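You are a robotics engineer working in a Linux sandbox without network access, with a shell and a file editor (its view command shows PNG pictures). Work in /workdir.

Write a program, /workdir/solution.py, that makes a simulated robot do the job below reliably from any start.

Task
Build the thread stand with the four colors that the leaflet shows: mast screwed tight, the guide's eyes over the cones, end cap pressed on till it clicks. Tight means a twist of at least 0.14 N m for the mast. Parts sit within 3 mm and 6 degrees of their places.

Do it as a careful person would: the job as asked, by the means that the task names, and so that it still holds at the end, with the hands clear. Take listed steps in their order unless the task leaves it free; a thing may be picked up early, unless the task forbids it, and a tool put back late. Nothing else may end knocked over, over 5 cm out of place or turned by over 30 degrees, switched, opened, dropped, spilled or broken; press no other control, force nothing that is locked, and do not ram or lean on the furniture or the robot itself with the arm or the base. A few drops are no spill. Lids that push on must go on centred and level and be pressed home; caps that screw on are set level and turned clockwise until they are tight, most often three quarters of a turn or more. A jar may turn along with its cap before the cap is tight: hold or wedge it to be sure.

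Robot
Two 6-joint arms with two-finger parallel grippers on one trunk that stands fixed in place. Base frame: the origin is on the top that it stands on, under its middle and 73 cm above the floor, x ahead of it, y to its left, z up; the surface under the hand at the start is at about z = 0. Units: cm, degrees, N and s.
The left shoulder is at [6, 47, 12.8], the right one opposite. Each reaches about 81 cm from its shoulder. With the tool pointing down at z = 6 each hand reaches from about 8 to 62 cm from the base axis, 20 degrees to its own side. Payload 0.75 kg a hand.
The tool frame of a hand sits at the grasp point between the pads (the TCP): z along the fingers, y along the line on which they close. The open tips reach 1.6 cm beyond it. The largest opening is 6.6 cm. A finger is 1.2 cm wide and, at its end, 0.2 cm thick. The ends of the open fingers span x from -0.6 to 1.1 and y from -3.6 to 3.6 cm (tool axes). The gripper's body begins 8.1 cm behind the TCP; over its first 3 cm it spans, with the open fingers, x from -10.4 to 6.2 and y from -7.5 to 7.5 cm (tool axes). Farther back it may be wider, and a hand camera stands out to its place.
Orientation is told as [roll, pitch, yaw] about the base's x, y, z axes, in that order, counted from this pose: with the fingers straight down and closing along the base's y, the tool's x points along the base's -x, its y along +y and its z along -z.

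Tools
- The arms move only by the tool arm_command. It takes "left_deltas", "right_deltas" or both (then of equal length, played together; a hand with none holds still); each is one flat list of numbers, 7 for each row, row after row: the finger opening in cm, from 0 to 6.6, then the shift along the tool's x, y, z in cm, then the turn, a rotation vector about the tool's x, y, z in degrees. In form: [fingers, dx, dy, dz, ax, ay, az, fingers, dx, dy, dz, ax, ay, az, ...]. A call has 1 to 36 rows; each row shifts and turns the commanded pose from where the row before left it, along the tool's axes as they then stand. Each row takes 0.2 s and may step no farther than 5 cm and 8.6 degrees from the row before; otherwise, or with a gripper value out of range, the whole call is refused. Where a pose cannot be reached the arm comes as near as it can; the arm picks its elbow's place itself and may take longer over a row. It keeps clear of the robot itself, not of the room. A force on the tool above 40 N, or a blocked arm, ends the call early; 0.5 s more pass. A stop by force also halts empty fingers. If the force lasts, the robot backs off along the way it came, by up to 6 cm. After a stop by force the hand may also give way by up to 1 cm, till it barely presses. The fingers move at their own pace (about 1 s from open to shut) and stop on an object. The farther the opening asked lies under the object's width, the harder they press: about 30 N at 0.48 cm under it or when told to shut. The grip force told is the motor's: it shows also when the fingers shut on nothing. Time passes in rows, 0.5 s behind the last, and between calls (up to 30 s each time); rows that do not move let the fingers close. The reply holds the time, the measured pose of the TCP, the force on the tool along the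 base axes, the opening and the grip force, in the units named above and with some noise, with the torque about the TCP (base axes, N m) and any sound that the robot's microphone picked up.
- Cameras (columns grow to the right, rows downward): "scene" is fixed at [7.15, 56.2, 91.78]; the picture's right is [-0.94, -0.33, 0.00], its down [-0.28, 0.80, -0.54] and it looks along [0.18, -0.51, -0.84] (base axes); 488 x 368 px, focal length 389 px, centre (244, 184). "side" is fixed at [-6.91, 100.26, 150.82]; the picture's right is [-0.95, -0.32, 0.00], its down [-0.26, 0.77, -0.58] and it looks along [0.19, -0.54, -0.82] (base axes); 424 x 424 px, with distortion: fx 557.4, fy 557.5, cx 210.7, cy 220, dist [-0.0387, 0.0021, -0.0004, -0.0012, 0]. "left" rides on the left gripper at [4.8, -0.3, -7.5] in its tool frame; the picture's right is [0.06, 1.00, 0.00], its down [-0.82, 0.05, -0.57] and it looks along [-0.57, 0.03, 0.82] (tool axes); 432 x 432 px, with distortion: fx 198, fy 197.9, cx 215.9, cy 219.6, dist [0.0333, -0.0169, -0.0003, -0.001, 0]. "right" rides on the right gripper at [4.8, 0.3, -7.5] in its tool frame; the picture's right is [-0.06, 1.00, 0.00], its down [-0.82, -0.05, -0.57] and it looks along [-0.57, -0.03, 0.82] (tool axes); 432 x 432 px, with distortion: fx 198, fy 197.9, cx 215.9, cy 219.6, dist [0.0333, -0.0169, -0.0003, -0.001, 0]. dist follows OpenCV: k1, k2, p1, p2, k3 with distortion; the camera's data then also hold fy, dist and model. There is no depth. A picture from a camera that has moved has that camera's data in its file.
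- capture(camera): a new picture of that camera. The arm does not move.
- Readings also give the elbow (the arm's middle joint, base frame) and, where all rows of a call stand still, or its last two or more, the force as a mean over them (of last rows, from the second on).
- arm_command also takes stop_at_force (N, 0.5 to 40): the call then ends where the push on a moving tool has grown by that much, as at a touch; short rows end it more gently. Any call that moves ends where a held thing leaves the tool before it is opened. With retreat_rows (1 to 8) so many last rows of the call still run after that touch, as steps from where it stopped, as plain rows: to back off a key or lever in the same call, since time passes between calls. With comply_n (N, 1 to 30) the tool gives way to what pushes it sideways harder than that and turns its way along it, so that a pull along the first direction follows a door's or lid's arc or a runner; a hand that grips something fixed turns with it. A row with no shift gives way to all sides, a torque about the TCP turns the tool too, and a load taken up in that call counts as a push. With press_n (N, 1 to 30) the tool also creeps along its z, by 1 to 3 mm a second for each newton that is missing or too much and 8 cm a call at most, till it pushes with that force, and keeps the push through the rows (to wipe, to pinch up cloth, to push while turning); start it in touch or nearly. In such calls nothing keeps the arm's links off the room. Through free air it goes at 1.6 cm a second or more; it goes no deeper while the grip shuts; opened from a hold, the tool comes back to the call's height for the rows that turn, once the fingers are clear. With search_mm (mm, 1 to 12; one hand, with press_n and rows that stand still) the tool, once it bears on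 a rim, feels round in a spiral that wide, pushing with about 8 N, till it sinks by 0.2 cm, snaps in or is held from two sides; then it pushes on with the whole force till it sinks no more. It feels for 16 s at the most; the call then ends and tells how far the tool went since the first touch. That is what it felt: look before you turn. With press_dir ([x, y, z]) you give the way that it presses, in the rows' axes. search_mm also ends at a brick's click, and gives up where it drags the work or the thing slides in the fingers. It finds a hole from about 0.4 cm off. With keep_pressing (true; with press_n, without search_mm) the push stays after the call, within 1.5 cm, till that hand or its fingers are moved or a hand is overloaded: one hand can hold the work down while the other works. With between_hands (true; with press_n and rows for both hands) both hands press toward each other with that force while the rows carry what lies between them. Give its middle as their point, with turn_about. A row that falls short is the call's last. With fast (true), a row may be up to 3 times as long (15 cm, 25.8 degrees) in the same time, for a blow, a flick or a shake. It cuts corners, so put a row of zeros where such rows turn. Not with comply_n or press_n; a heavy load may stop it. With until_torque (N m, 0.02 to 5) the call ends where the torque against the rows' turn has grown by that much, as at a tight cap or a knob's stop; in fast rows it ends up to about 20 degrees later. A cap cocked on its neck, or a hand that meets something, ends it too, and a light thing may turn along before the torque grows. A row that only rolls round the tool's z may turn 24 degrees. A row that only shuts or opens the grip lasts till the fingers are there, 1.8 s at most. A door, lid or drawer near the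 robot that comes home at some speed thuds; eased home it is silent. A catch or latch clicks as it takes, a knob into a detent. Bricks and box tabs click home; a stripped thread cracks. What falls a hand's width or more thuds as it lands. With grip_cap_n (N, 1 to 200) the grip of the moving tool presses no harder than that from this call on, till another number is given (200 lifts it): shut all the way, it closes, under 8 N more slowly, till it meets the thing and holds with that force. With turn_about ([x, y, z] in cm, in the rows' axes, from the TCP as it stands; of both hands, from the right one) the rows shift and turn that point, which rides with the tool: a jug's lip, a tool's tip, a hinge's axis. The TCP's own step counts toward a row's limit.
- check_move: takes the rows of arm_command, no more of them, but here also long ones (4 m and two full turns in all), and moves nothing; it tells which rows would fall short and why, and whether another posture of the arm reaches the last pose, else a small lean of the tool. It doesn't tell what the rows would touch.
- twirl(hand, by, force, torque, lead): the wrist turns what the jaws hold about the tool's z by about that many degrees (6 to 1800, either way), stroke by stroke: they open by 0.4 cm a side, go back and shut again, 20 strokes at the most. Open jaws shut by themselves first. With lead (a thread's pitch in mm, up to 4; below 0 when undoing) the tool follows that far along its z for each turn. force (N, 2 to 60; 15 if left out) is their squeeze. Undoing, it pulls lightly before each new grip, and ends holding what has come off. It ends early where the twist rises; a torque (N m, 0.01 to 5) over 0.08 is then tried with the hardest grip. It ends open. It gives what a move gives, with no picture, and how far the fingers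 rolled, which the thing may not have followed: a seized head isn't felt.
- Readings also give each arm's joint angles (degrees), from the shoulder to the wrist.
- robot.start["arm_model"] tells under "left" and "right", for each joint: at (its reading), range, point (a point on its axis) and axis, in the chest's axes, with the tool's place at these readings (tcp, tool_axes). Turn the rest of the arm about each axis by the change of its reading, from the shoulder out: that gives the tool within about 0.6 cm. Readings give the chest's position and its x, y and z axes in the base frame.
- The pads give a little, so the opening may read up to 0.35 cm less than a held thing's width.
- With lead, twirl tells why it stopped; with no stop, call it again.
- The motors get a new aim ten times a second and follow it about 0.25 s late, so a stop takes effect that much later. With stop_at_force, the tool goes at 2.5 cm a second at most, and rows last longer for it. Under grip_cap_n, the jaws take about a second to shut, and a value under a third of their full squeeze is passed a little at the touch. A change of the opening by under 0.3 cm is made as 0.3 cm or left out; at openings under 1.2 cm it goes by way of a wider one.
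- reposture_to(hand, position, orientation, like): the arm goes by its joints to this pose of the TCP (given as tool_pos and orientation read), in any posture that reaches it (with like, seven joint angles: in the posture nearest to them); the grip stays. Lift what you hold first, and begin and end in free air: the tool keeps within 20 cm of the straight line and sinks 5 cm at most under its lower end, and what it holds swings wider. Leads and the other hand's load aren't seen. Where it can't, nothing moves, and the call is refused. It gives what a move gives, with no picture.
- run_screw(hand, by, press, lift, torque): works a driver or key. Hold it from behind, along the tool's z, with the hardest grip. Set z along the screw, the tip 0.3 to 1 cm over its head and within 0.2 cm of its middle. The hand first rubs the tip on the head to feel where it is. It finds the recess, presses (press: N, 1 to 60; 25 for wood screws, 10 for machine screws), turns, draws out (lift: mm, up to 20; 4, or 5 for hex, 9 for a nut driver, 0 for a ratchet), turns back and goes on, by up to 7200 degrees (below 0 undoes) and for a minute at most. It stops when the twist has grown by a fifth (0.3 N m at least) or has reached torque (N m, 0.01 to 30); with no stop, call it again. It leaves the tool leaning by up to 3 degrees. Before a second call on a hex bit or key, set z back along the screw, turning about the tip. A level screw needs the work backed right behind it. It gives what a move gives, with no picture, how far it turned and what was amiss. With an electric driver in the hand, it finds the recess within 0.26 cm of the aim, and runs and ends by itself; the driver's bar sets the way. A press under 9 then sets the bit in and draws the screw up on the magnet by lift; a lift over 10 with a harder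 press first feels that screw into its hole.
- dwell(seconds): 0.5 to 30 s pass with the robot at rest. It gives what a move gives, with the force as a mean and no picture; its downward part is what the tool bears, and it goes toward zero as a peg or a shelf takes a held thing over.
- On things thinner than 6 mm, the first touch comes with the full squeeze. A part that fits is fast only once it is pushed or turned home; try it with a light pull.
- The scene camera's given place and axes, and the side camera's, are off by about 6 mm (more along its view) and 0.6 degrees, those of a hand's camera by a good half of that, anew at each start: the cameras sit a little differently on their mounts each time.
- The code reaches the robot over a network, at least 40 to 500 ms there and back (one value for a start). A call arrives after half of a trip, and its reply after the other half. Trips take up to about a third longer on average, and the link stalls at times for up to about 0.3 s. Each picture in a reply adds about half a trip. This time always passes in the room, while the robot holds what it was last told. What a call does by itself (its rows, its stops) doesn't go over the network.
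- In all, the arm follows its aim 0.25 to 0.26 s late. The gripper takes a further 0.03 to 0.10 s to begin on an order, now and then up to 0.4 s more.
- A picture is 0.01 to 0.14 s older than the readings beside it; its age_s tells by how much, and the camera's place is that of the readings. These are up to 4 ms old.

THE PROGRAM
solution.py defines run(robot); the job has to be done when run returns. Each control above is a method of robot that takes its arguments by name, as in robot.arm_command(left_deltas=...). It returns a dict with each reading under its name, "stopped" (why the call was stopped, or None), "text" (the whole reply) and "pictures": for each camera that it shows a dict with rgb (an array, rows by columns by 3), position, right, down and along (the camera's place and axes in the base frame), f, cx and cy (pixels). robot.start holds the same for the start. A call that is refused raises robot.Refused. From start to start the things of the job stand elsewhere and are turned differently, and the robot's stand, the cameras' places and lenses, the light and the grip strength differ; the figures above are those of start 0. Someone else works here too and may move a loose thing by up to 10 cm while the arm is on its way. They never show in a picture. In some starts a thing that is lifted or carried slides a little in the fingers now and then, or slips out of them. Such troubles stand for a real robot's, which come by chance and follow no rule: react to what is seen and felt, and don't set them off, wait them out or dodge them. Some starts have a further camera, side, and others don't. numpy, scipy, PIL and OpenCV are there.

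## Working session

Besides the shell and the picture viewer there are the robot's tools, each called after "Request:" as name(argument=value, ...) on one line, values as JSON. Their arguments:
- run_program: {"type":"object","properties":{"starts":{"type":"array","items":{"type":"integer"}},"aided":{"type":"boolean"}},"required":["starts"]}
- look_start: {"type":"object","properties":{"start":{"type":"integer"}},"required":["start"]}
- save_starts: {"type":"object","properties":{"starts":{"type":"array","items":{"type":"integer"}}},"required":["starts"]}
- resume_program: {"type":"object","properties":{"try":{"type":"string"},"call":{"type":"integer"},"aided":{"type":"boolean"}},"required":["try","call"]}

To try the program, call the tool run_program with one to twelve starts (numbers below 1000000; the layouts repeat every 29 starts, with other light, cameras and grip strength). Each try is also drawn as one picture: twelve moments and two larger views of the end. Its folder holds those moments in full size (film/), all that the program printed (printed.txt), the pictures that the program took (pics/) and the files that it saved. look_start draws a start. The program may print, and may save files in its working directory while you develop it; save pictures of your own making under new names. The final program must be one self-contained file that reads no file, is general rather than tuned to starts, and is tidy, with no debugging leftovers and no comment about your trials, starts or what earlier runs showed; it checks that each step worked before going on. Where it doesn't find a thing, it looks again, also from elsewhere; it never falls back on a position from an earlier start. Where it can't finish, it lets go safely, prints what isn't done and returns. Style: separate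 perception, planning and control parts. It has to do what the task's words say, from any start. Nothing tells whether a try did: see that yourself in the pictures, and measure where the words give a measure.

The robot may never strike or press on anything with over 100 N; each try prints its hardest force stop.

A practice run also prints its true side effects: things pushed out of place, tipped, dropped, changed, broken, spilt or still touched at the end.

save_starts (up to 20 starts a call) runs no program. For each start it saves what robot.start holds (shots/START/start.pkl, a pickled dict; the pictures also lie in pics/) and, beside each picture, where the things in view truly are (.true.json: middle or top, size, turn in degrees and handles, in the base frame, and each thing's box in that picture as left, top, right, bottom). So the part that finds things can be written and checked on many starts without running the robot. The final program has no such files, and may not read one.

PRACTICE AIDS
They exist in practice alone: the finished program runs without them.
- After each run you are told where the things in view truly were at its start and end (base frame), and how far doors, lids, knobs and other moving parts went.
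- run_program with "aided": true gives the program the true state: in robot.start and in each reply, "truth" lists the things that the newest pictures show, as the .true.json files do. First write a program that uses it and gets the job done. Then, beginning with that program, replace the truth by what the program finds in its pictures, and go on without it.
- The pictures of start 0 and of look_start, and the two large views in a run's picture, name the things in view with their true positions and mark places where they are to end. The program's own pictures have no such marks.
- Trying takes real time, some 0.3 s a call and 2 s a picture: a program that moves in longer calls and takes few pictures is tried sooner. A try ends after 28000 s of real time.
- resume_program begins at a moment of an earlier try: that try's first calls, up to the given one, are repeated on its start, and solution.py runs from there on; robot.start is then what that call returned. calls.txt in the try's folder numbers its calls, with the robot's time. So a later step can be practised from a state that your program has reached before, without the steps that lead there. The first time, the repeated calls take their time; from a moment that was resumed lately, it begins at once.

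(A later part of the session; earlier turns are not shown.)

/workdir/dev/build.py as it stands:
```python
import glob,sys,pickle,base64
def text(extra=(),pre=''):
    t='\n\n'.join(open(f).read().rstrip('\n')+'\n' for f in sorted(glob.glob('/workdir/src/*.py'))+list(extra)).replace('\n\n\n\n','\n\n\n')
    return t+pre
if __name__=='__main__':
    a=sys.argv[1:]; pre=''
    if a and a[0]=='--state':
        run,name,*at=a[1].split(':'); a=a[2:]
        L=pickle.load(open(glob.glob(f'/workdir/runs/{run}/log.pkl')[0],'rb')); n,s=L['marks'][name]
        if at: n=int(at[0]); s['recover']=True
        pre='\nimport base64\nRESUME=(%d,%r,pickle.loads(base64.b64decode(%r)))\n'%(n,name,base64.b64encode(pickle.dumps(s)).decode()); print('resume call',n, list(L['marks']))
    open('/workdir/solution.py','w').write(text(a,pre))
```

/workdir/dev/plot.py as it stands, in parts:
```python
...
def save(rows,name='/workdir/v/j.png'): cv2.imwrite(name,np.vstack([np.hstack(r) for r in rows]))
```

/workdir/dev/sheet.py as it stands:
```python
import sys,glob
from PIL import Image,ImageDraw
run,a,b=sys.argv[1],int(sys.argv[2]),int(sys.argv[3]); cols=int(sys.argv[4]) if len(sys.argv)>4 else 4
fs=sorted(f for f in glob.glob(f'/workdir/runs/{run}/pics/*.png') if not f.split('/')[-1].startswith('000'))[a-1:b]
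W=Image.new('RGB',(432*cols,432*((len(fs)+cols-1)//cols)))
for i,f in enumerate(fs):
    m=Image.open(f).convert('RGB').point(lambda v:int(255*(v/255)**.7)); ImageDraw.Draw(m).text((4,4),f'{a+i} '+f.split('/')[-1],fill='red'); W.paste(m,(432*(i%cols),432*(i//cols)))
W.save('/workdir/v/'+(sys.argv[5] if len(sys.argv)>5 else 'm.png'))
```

View /workdir/v/c195.png

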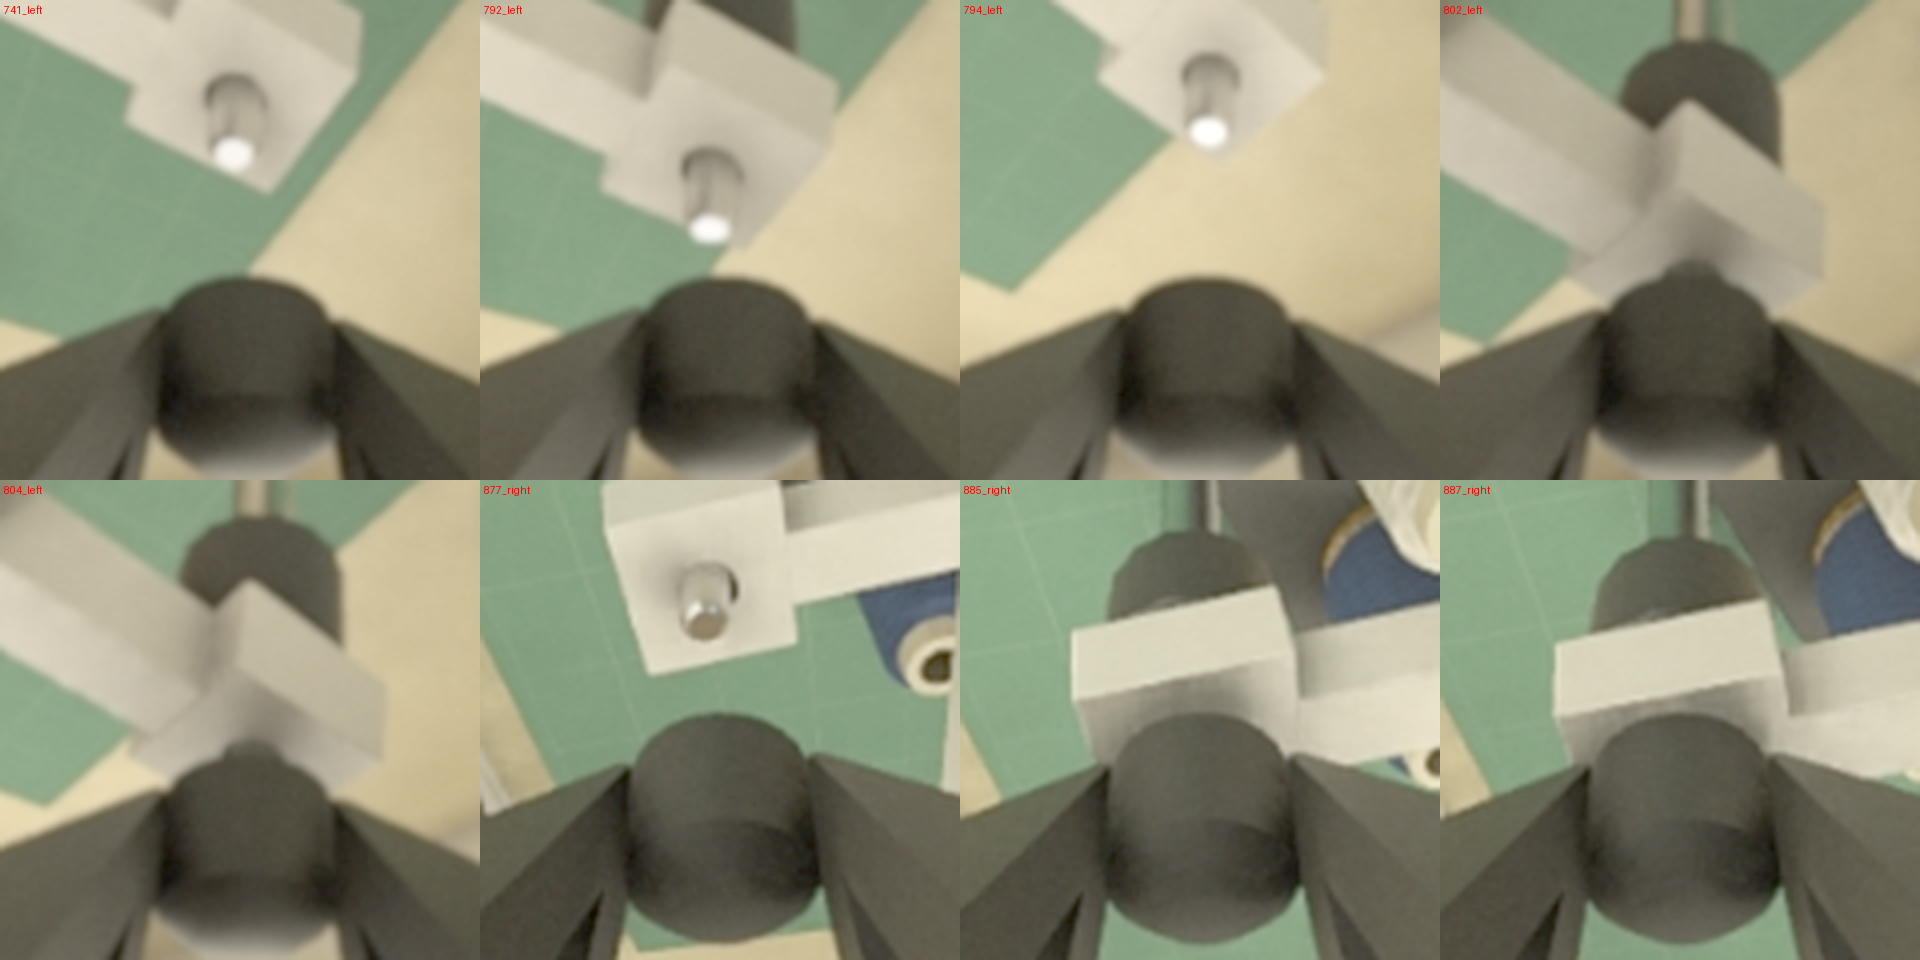

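```bash
cd /workdir && N=$(ls runs/071_start205/pics/*.png | grep -v '/000' | wc -l); echo $N; python3 dev/sheet.py 071_start205 $((N-34)) $N 7 a205.png; python3 - <<'E'
from PIL import Image
m=Image.open('/workdir/v/a205.png'); print(m.size); m.resize((m.width*2//3,m.height*2//3),Image.LANCZOS).save('/workdir/v/a205.png')
E
cat dev/rec.py | head -150; cat dev/show.sh; cat dev/sum.sh
```

```text
130
(3024, 2160)
import resource, pickle, time, traceback, json
np.set_printoptions(suppress=True, linewidth=200)
REC = {'views': [], 'calls': [], 'marks': {}, 'fits': []}
RESUME = None
NOTE = open('note.txt', 'a')
def note(*a): print(*[np.round(x, 2) if isinstance(x, (np.ndarray, float, np.floating)) else x for x in a], file=NOTE, flush=True)
def pp(p): return 'p%s t%.1f/%.0f y%.1f' % (np.round(p.p, 2), p.tilt, heading(p.axis), p.yaw)
def pr(p): return None if p is None else (p.p, p.R)
SHAPES = {s.name: s for s in INVENTORY}
def pstate(parts): return [(p.shape.name, pr(p.pose), pr(p.seat)) for p in parts]
def unstate(l):
    out = []
    for n, p, s in l: out.append(Part(SHAPES[n], Pose(*p))); out[-1].seat = s and Pose(*s)
    return out
def _slim(v):
    d = dict(v.__dict__); d.pop('cache'); d.pop('pixels')
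    for k in ('read', 'pose', 'tool', 'read_tool'): d[k] = pr(d[k])
    d['carried'] = pstate(v.carried); return d
def wrap_method(owner, name, before=None, after=None):
    inner = getattr(owner, name)
    def outer(*a, **k):
        state = before(*a, **k) if before else None
        r = inner(*a, **k)
        if after: after(state, r, *a, **k)
        return r
    setattr(owner, name, outer)
def _pic(_, v, self, arm):
    v.index = len(REC['views']); v.call = self.robot.n; REC['views'].append(v); cv2.imwrite('v%d.png' % v.index, v.pixels)
    if v.index > 70 or v.index > 18 and REC.get('step') is not None:
        for i, old in enumerate(REC['views'][:-20] if REC.get('step') is None else REC['views'][:-2]):
            if not isinstance(old, dict): REC['views'][i] = _slim(old)
wrap_method(Hands, 'picture', after=_pic)
def _look(_, v, self, arm): v.parts = pstate(self.room.parts); v.board = pr(self.room.board)
wrap_method(Worker, 'look', after=_look)
LAST = []
_fit_pose = fit_pose
def fit_pose(*a, **k):
    f = _fit_pose(*a, **k); LAST.append(f); return f
def _refit0(self, part, views): LAST.clear(); return part.pose
def _refit1(old, r, self, part, views):
    note(' refit', part.shape.name, 'v%d' % views[0].index, len(views), pp(part.pose), 'moved', part.pose.p - old.p, ' '.join('%.2f/%d' % (f.share, f.count) for f in LAST[:1] + ([best_fit(LAST[1:])] if LAST[1:] else [])), '' if r else 'FAILED')
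    REC['fits'].append((part.shape.name, [v.index for v in views], pr(old), pr(part.pose)))
wrap_method(Room, 'refit', _refit0, _refit1)
_fit_load = fit_load
def fit_load(view, load, others):
    old = load.pose; LAST.clear(); ok = _fit_load(view, load, others)
    if not LAST: note(' blind', 'v%d' % view.index, 'g%.2f' % view.opening); return ok
    f = best_fit(LAST); turn = rotvec(load.pose.R @ old.R.T); g = old.local([0, 0, 0])
    note(' load', 'v%d' % view.index, 'slid', load.pose(g), 'turned', turn, '%.2f/%d' % (f.share, f.count), 'WIDE' if len(LAST) > 5 else '', '' if ok else 'LOST', 'g%.2f' % view.opening); return ok
wrap_method(Worker, 'pick', lambda self, part, arm, hold, tool, lift: note('PICK', part.shape.name, arm.hand, 'lean %.0f' % hold.lean, pp(part.pose), 'q', arm.solve(tool).round(0)))
wrap_method(Worker, 'put_down', lambda self, arm, tool: note('PUTDOWN', arm.hand, pp(tool)))
wrap_method(Worker, 'inspect', after=lambda _, r, self, part: note('INSPECTED', pp(part.pose)))
wrap_method(Worker, 'survey', lambda self, turn, step=None: note('SURVEY', turn))
wrap_method(Worker, 'settle', lambda self, *a: self.hands.robot.n, lambda n, r, self, arm, pose, tol: note(' settled', self.hands.robot.n - n, arm.pose.p - pose.p))
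wrap_method(Worker, 'travel', after=lambda _, r, self, arm, pose: note(' travelled', arm.hand, arm.pose.p - pose.p))
wrap_method(Room, 'take_stock', after=lambda _, r, self, *a: note('STOCK', len(self.parts), 'board', self.calibration.x[-3:], *['\n   %s %s' % (p.shape.name, pp(p.pose)) for p in self.parts]))
wrap_method(Calibration, 'solve', after=lambda _, r, *a: note('CALIB', r))
wrap_method(Assembler, 'insert', lambda self, arm, step, tool: (mark(self, 'insert%d' % REC['step']), note('INSERT', arm.hand, 'q', arm.solve(tool).round(0))))
TRACE = []
def _nudge(*a): TRACE.append(a[-3].pose(a[-1]))
wrap_method(Hands, 'nudge', _nudge)
def _feel(_, r, self, arm, foot, top, up, play):
    T = np.array(TRACE + [arm.pose(foot)]) - top(foot); h = T @ up
    note('FEEL', r[0], 'off', r[1][:2], 'h', h, 'side', np.linalg.norm(T - h[:, None] * up, axis=1), 'Fz', arm.force[2])
wrap_method(Assembler, 'feel', lambda *a: TRACE.clear(), _feel)
wrap_method(Search, 'likeliest', after=lambda _, r, self: r.any() and note('AIMED', r))
wrap_method(Assembler, 'lower', after=lambda _, r, self, arm, seat: note('LOWER', r, seat.local(arm.pose(arm.load.pose.p)), 'F', arm.force))
wrap_method(Assembler, 'press_cap', lambda self: (mark(self, 'press'), note('DOME')), lambda _, r, self: note('PRESS True'))
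wrap_method(Assembler, 'start_thread', lambda self, arm: arm.pose, lambda q, r, self, arm: note('THREAD', rotvec(arm.pose.R @ q.R.T), arm.pose.p - q.p, arm.torque))
wrap_method(Assembler, 'ease', after=lambda _, r, self, arm, seat: note('EASE', r, seat.local(arm.pose(arm.load.pose.p)), 'F', arm.force, 'elbow', arm.q[2]))
wrap_method(Assembler, 'screw', lambda self: (mark(self, 'screw'), note('SCREW')))
wrap_method(Assembler, 'straddle', lambda self, mast: note('STRADDLE'))
wrap_method(Assembler, 'turn_mast', after=lambda _, r, *a, **k: note('STROKE', k, r[0], r[1]))
wrap_method(Assembler, 'tighten', after=lambda _, r, self, arm, path: note('TIGHTEN', r, arm.hand, arm.torque, 'lean', angle_between(arm.pose.axis, -UP)))
wrap_method(Assembler, 'align_guide', lambda self: (mark(self, 'align'), note('ALIGN')), lambda _, r, self: note('ALIGNED', pp(self.room.one(GUIDE).seat)))
def _seated(_, r, self, step):
    if r: note('SEATED', step.shape.name, *[pp(step.seat.inverse() @ p.seat) for p in self.room.all(step.shape) if p.seat and step.accepts(self.room.one(BASE).pose, p.pose)])
wrap_method(Assembler, 'seated', after=_seated)
def _trouble(self, text): Exception.__init__(self, text); note('TROUBLE', text, [f.name for f in traceback.extract_stack()[-6:-1]])
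Trouble.__init__ = _trouble
def _persist(self, step, troubles): REC['step'] = step.index; mark(self, 'step%d' % step.index); note('STEP', step.index, step.shape.name, 'MB', resource.getrusage(resource.RUSAGE_SELF).ru_maxrss // 1024)
wrap_method(Assembler, 'persist', _persist)
_steps = assembly_steps
def assembly_steps(colours):
    steps = _steps(colours)
    for i, s in enumerate(steps): s.index = i
    return steps[RESUME[2]['step'] if RESUME else 0:]
def mark(c, name):
    cal = c.hands.calibration
    REC['marks'].setdefault(name, pickle.loads(pickle.dumps((c.hands.robot.n, dict(step=REC['step'], cal=(cal.x, cal.mean, cal.info), parts=pstate(c.room.parts), gains=c.hands.gains,
        arms=[(a.way, a.aim, None, a.grip, a.width, a.load and pstate([a.load])) for a in c.arms])))))
_read = Assembler.read_leaflet
def read_leaflet(c):
    if not RESUME: return _read(c)
    s = RESUME[2]; cal = c.hands.calibration; cal.x, cal.mean, cal.info = s['cal']; c.hands.gains = s['gains']; c.room.parts = unstate(s['parts']); c.hands.robot.n = RESUME[0]
    c.hands.note(c.hands.robot.dwell(seconds=.5))
    for a, (a.way, a.aim, a.play, a.grip, a.width, l) in zip(c.arms, s['arms']): a.load = l and unstate(l)[0]
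    if s.get('recover'):
        for a in c.arms:
            a.way = np.zeros(6); a.resume()
            if a.load: a.aim = a.read_q.copy()
        REC['step'] = s['step']; c.recover(); c.survey(0, assembly_steps(['blue', 'white', 'black', 'beige'])[0])
    for m in c.room.all(MAST): m.screwed = s['step'] >= 9
    return ['blue', 'white', 'black', 'beige']
Assembler.read_leaflet = read_leaflet
class Logged:
    def __init__(s, robot): s.r = robot; s.start = robot.start; s.Refused = robot.Refused; s.n = 0
    def __getattr__(s, name):
        def call(**k):
            try: r = getattr(s.r, name)(**k)
            except s.Refused as e: note('REFUSED', e); raise
            s.n += 1
            if name != 'capture':
                hs = [h for h in ('left', 'right') if h + '_deltas' in k]
                note('  #%d %.1fs' % (s.n, r['clock']), {a: b for a, b in k.items() if not a.endswith('_deltas')} or '', *[
                    '%s n%d %s %s F%s T%s g%.2f/%.0f' % (h[0], len(k.get(h + '_deltas', ())) // 7, r[h + '_tool_pos'], r[h + '_orientation'], r[h + '_contact_force'], r[h + '_torque'], r[h + '_opening'], r[h + '_gripper_force']) for h in hs], r['stopped'] or '')
                extra = [l for l in r['text'].split('\n') if 'out of reach' in l or not l.startswith(('left', 'right', 'clock', 'chest', 'stops so far'))]
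                if extra: note('TEXT', ' | '.join(extra)[:300])
                REC['calls'].append((s.n, k, {a: b for a, b in r.items() if a != 'pictures'}))
            elif r.get('truth'):
                REC['calls'].append((s.n, k, {'truth': r['truth']}))
            return r
        return call
_run = run
def run(robot):
    robot = Logged(robot)
    try: _run(robot)
    except Exception: print(traceback.format_exc()[-600:]); note('CRASH', traceback.format_exc())
    note('CALLS', robot.n, 'MB', resource.getrusage(resource.RUSAGE_SELF).ru_maxrss // 1024, 'cpu', time.process_time())
    pickle.dump(dict(REC, start={k: v for k, v in robot.start.items() if k != 'pictures'}, views=[v if isinstance(v, dict) else _slim(v) for v in REC['views']]), open('log.pkl', 'wb'))
#!/bin/bash
# show.sh RUN from to [width]
awk -v a="^STEP $2 " -v b="^STEP $3 " '$0~a{p=1} $0~b{p=0} p' /workdir/runs/$1/note.txt | grep -v "^   [a-z]\|^ travelled\|^ settled\|^TEXT stopped" | awk '/^SURVEY/{s=1;print} /^STOCK/{s=0} !s' | cut -c1-${4:-160}
#!/bin/bash
for d in /workdir/runs/$1_start*; do echo -n "$(basename $d) "; grep -h "^STEP\|^FEEL\|^LOWER\|TROUBLE\|TIGHTEN\|PRESS\|PUTDOWN\|CRASH" $d/note.txt | awk '/^STEP/{printf " |%s:",$2;next} /^FEEL/{printf "%s",($2=="True"?"+":"-");next} /^LOWER/{printf "%s",($2=="True"?"":"L");next} /^PUTDOWN/{printf ">";next} /^TROUBLE/{printf "!";next} {printf "%s%s",substr($1,1,1),substr($2,1,1)}'; echo " $(grep -h CALLS $d/note.txt)"; grep -h "TROUBLE\|REFUSED" $d/note.txt | cut -c1-110 | sed "s/'outer', //g" | uniq -c | head -8; done
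```

View /workdir/v/a205.png

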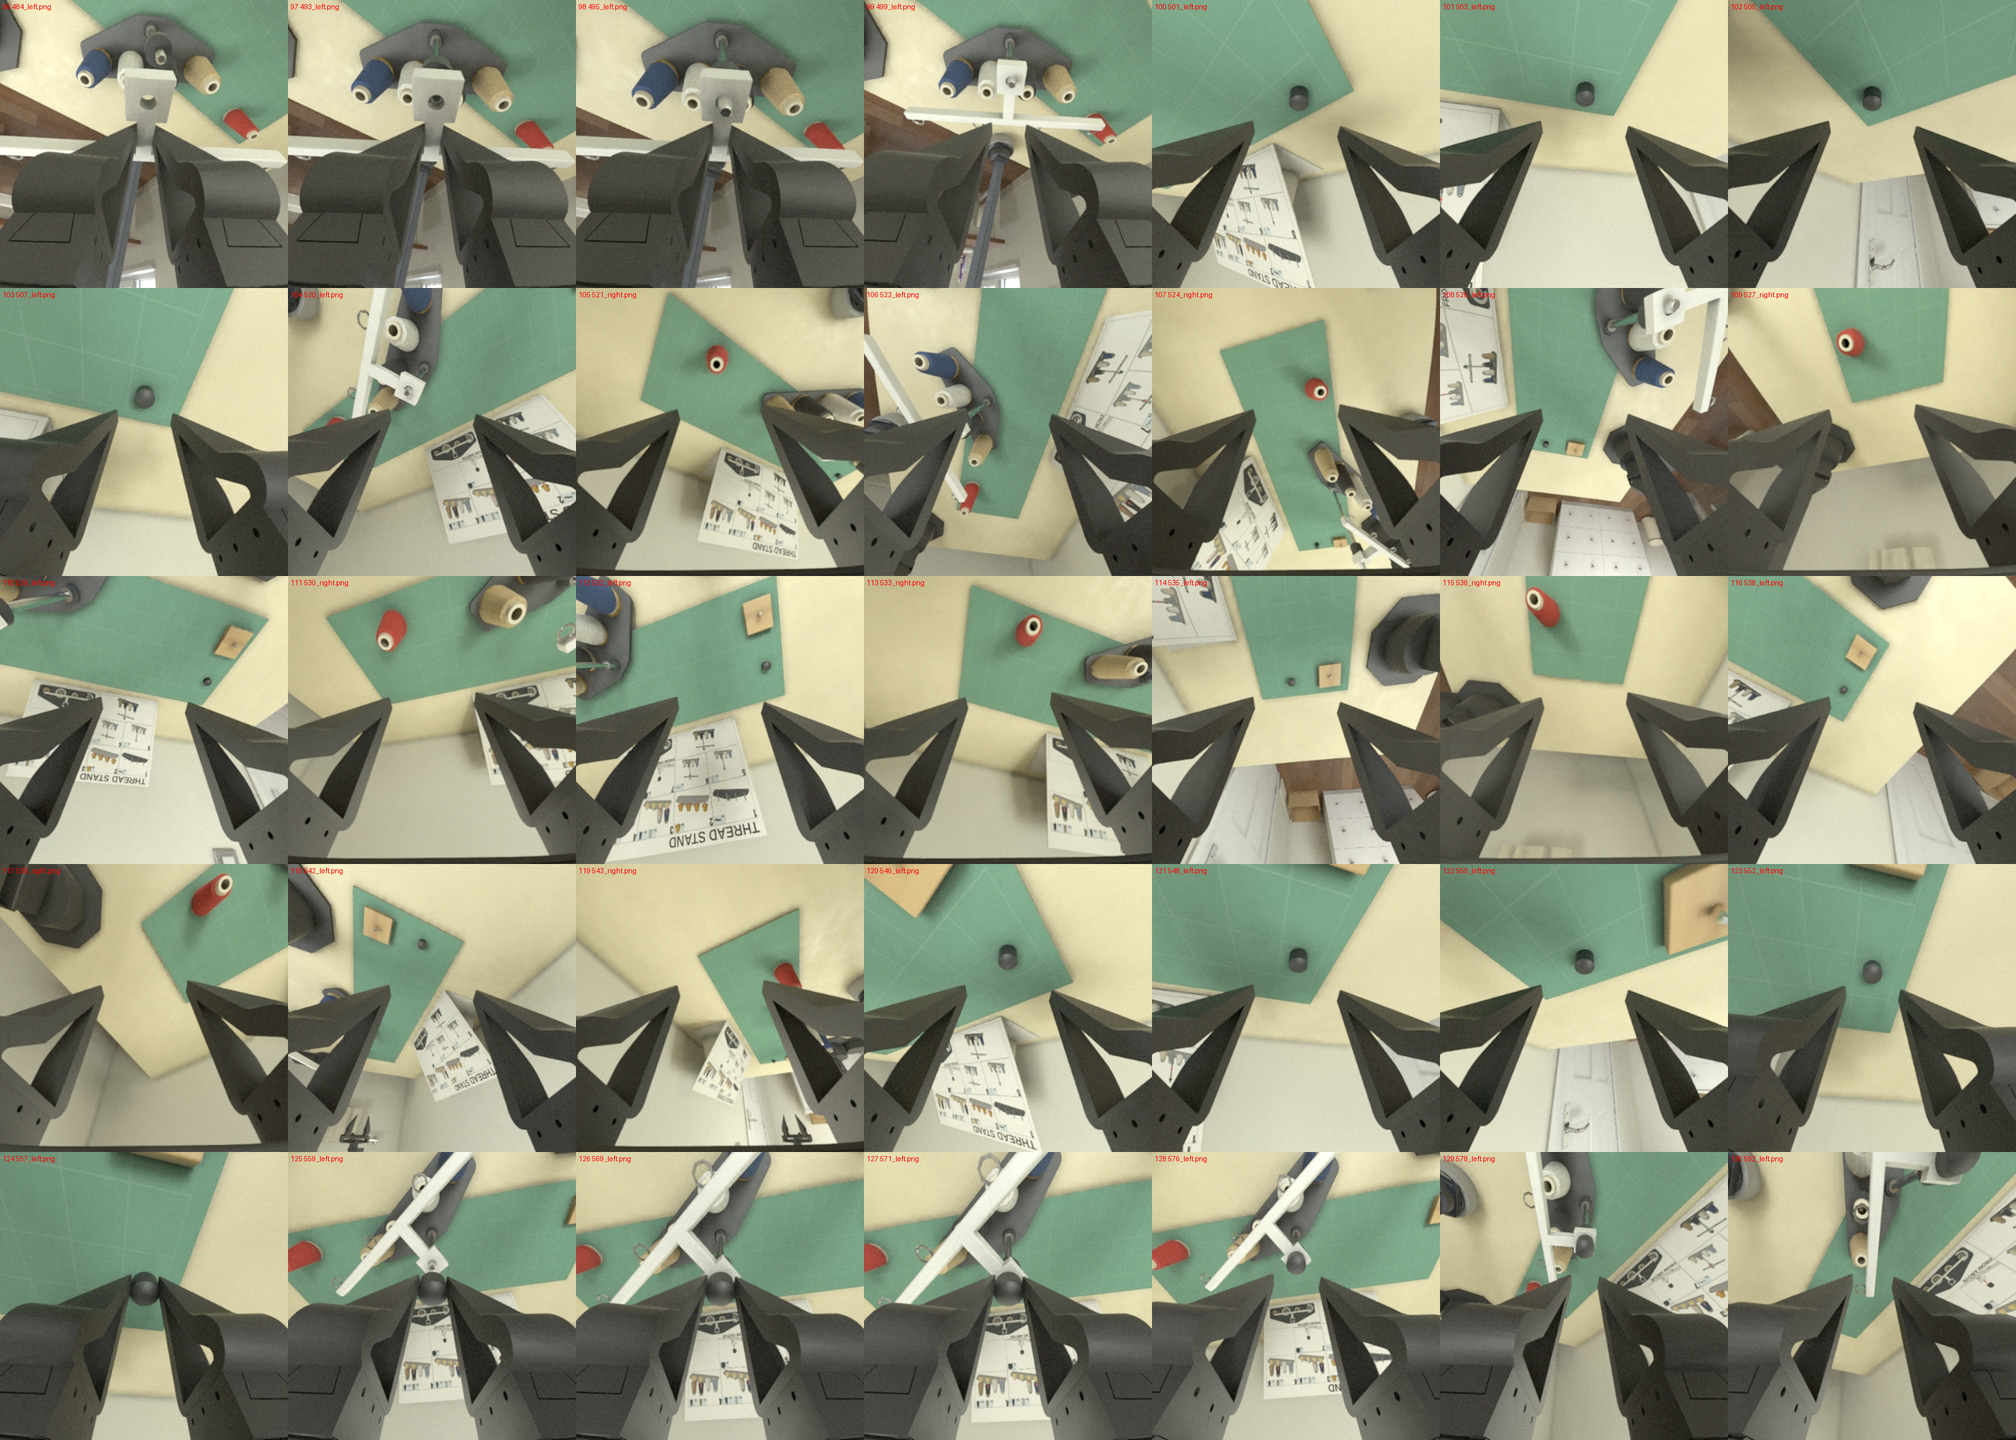

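```bash
cd /workdir && python3 dev/build.py && md5sum solution.py final_candidate3.py && python3 dev/build.py dev/rec.py && wc -l solution.py
```

```text
b48abf2c1cc9773f3177f06175b79763  solution.py
b48abf2c1cc9773f3177f06175b79763  final_candidate3.py
2657 solution.py
```

Request:
run_program(starts=[195,205])

```text
start 195: the program ran to its end; ended at 1684 s after 1173 calls; force stops 0; side effects: none; picture: runs/072_start195/film.png
truly, at the start (base frame, cm): cone stand base middle [29.8, -3.0, 4.8], turned -90.0 degrees; cone holder middle [26.0, 19.0, 3.0], turned -90.0 degrees; cone holder middle [39.1, 27.7, 3.0], turned -1.0 degrees; cone holder middle [34.6, 16.8, 3.0], turned -1.0 degrees; cone holder middle [45.0, 37.2, 3.0], turned 126.0 degrees; blue thread cone middle [43.5, -28.2, 6.1], turned 54.0 degrees; white thread cone middle [26.0, -24.5, 6.1], turned -90.0 degrees; black thread cone middle [39.4, -37.4, 6.1], turned 13.0 degrees; beige thread cone middle [35.0, -24.5, 6.1], turned -90.0 degrees; thread guide middle [43.9, -4.5, 1.6], turned 96.0 degrees; mast middle [27.0, 36.8, 13.8], turned -90.0 degrees; end cap middle [32.9, 40.5, 1.9], turned -107.0 degrees; green work board middle [34.5, -3.0, 0.5], turned -90.0 degrees; red thread cone middle [26.0, -33.5, 6.1], turned -90.0 degrees; leaflet middle [60.9, 10.8, 13.3], turned -90.0 degrees; peg block middle [27.0, 36.8, 2.5], turned -90.0 degrees
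truly, at the end (base frame, cm): cone stand base middle [29.8, -3.0, 4.8], turned -90.0 degrees; cone holder middle [27.3, -14.2, 4.6], turned -136.0 degrees; cone holder middle [27.3, 8.3, 4.6], turned -19.0 degrees; cone holder middle [27.4, 0.7, 4.6], turned -21.0 degrees; cone holder middle [27.3, -6.8, 4.6], turned 92.0 degrees; blue thread cone middle [27.3, 8.4, 8.1], turned -19.0 degrees; white thread cone middle [27.4, 0.9, 8.1], turned -94.0 degrees; black thread cone middle [27.4, -6.8, 8.1], turned 67.0 degrees; beige thread cone middle [27.4, -14.2, 8.1], turned -66.0 degrees; thread guide middle [30.7, -3.0, 24.4], turned -90.0 degrees; mast middle [33.5, -3.0, 15.0], turned -110.0 degrees; end cap middle [33.5, -3.0, 26.1], turned -40.0 degrees; red thread cone middle [26.0, -33.5, 6.1], turned -90.0 degrees; peg block middle [27.0, 36.8, 2.5], turned -90.0 degrees
The leaflet shows: blue, white, black, beige
thread guide: the thread guide is not where it was
thread guide: there is no thread guide that can be brought to its seat
end cap: the end cap does not go onto its pin
end cap: the end cap is not where it was put
The thread stand is built.

start 205: the program ran to its end; ended at 702 s after 461 calls; force stops 0; side effects: none; picture: runs/072_start205/film.png
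truly, at the start (base frame, cm): cone stand base middle [23.3, 13.2, 4.6], turned -57.0 degrees; cone holder middle [26.0, 34.0, 3.0], turned -90.0 degrees; cone holder middle [44.1, 43.4, 3.0], turned 152.0 degrees; cone holder middle [34.8, 34.0, 3.0], turned -90.0 degrees; cone holder middle [42.3, 34.8, 3.0], turned 27.0 degrees; blue thread cone middle [35.0, -18.5, 6.1], turned -90.0 degrees; white thread cone middle [44.7, -14.9, 6.1], turned 150.0 degrees; black thread cone middle [36.6, -27.1, 6.1], turned -130.0 degrees; beige thread cone middle [35.0, -9.5, 6.1], turned -90.0 degrees; thread guide middle [44.4, 15.5, 1.6], turned 90.0 degrees; mast middle [27.0, 51.8, 13.8], turned -90.0 degrees; end cap middle [44.4, 52.0, 1.9], turned 60.0 degrees; green work board middle [34.5, 12.0, 0.5], turned -90.0 degrees; red thread cone middle [26.0, -18.5, 6.1], turned -90.0 degrees; leaflet middle [60.6, 19.6, 13.3], turned -89.0 degrees; peg block middle [27.0, 51.8, 2.5], turned -90.0 degrees
truly, at the end (base frame, cm): cone stand base middle [23.2, 13.2, 4.6], turned -57.0 degrees; cone holder middle [27.3, 2.4, 4.6], turned 57.0 degrees; cone holder middle [19.1, 15.0, 4.1], turned -141.0 degrees; cone holder middle [23.2, 8.6, 4.4], turned -14.0 degrees; blue thread cone middle [14.9, 21.1, 7.5], turned 27.0 degrees; white thread cone middle [18.9, 15.0, 7.7], turned -161.0 degrees; black thread cone middle [22.9, 8.8, 7.9], turned -84.0 degrees; beige thread cone middle [27.1, 2.5, 8.2], turned -61.0 degrees; thread guide middle [22.8, 13.6, 24.2], turned -57.0 degrees; mast middle [25.8, 15.2, 15.0], turned -151.0 degrees; end cap middle [25.1, 15.2, 26.1], turned 33.0 degrees; red thread cone middle [26.0, -18.5, 6.1], turned -90.0 degrees; peg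 block middle [27.0, 51.8, 2.5], turned -90.0 degrees; green work board middle [34.5, 12.0, 0.5], turned -90.0 degrees
The leaflet shows: blue, white, black, beige
blue cone: the blue cone is no longer where it was
The thread stand is built.
```

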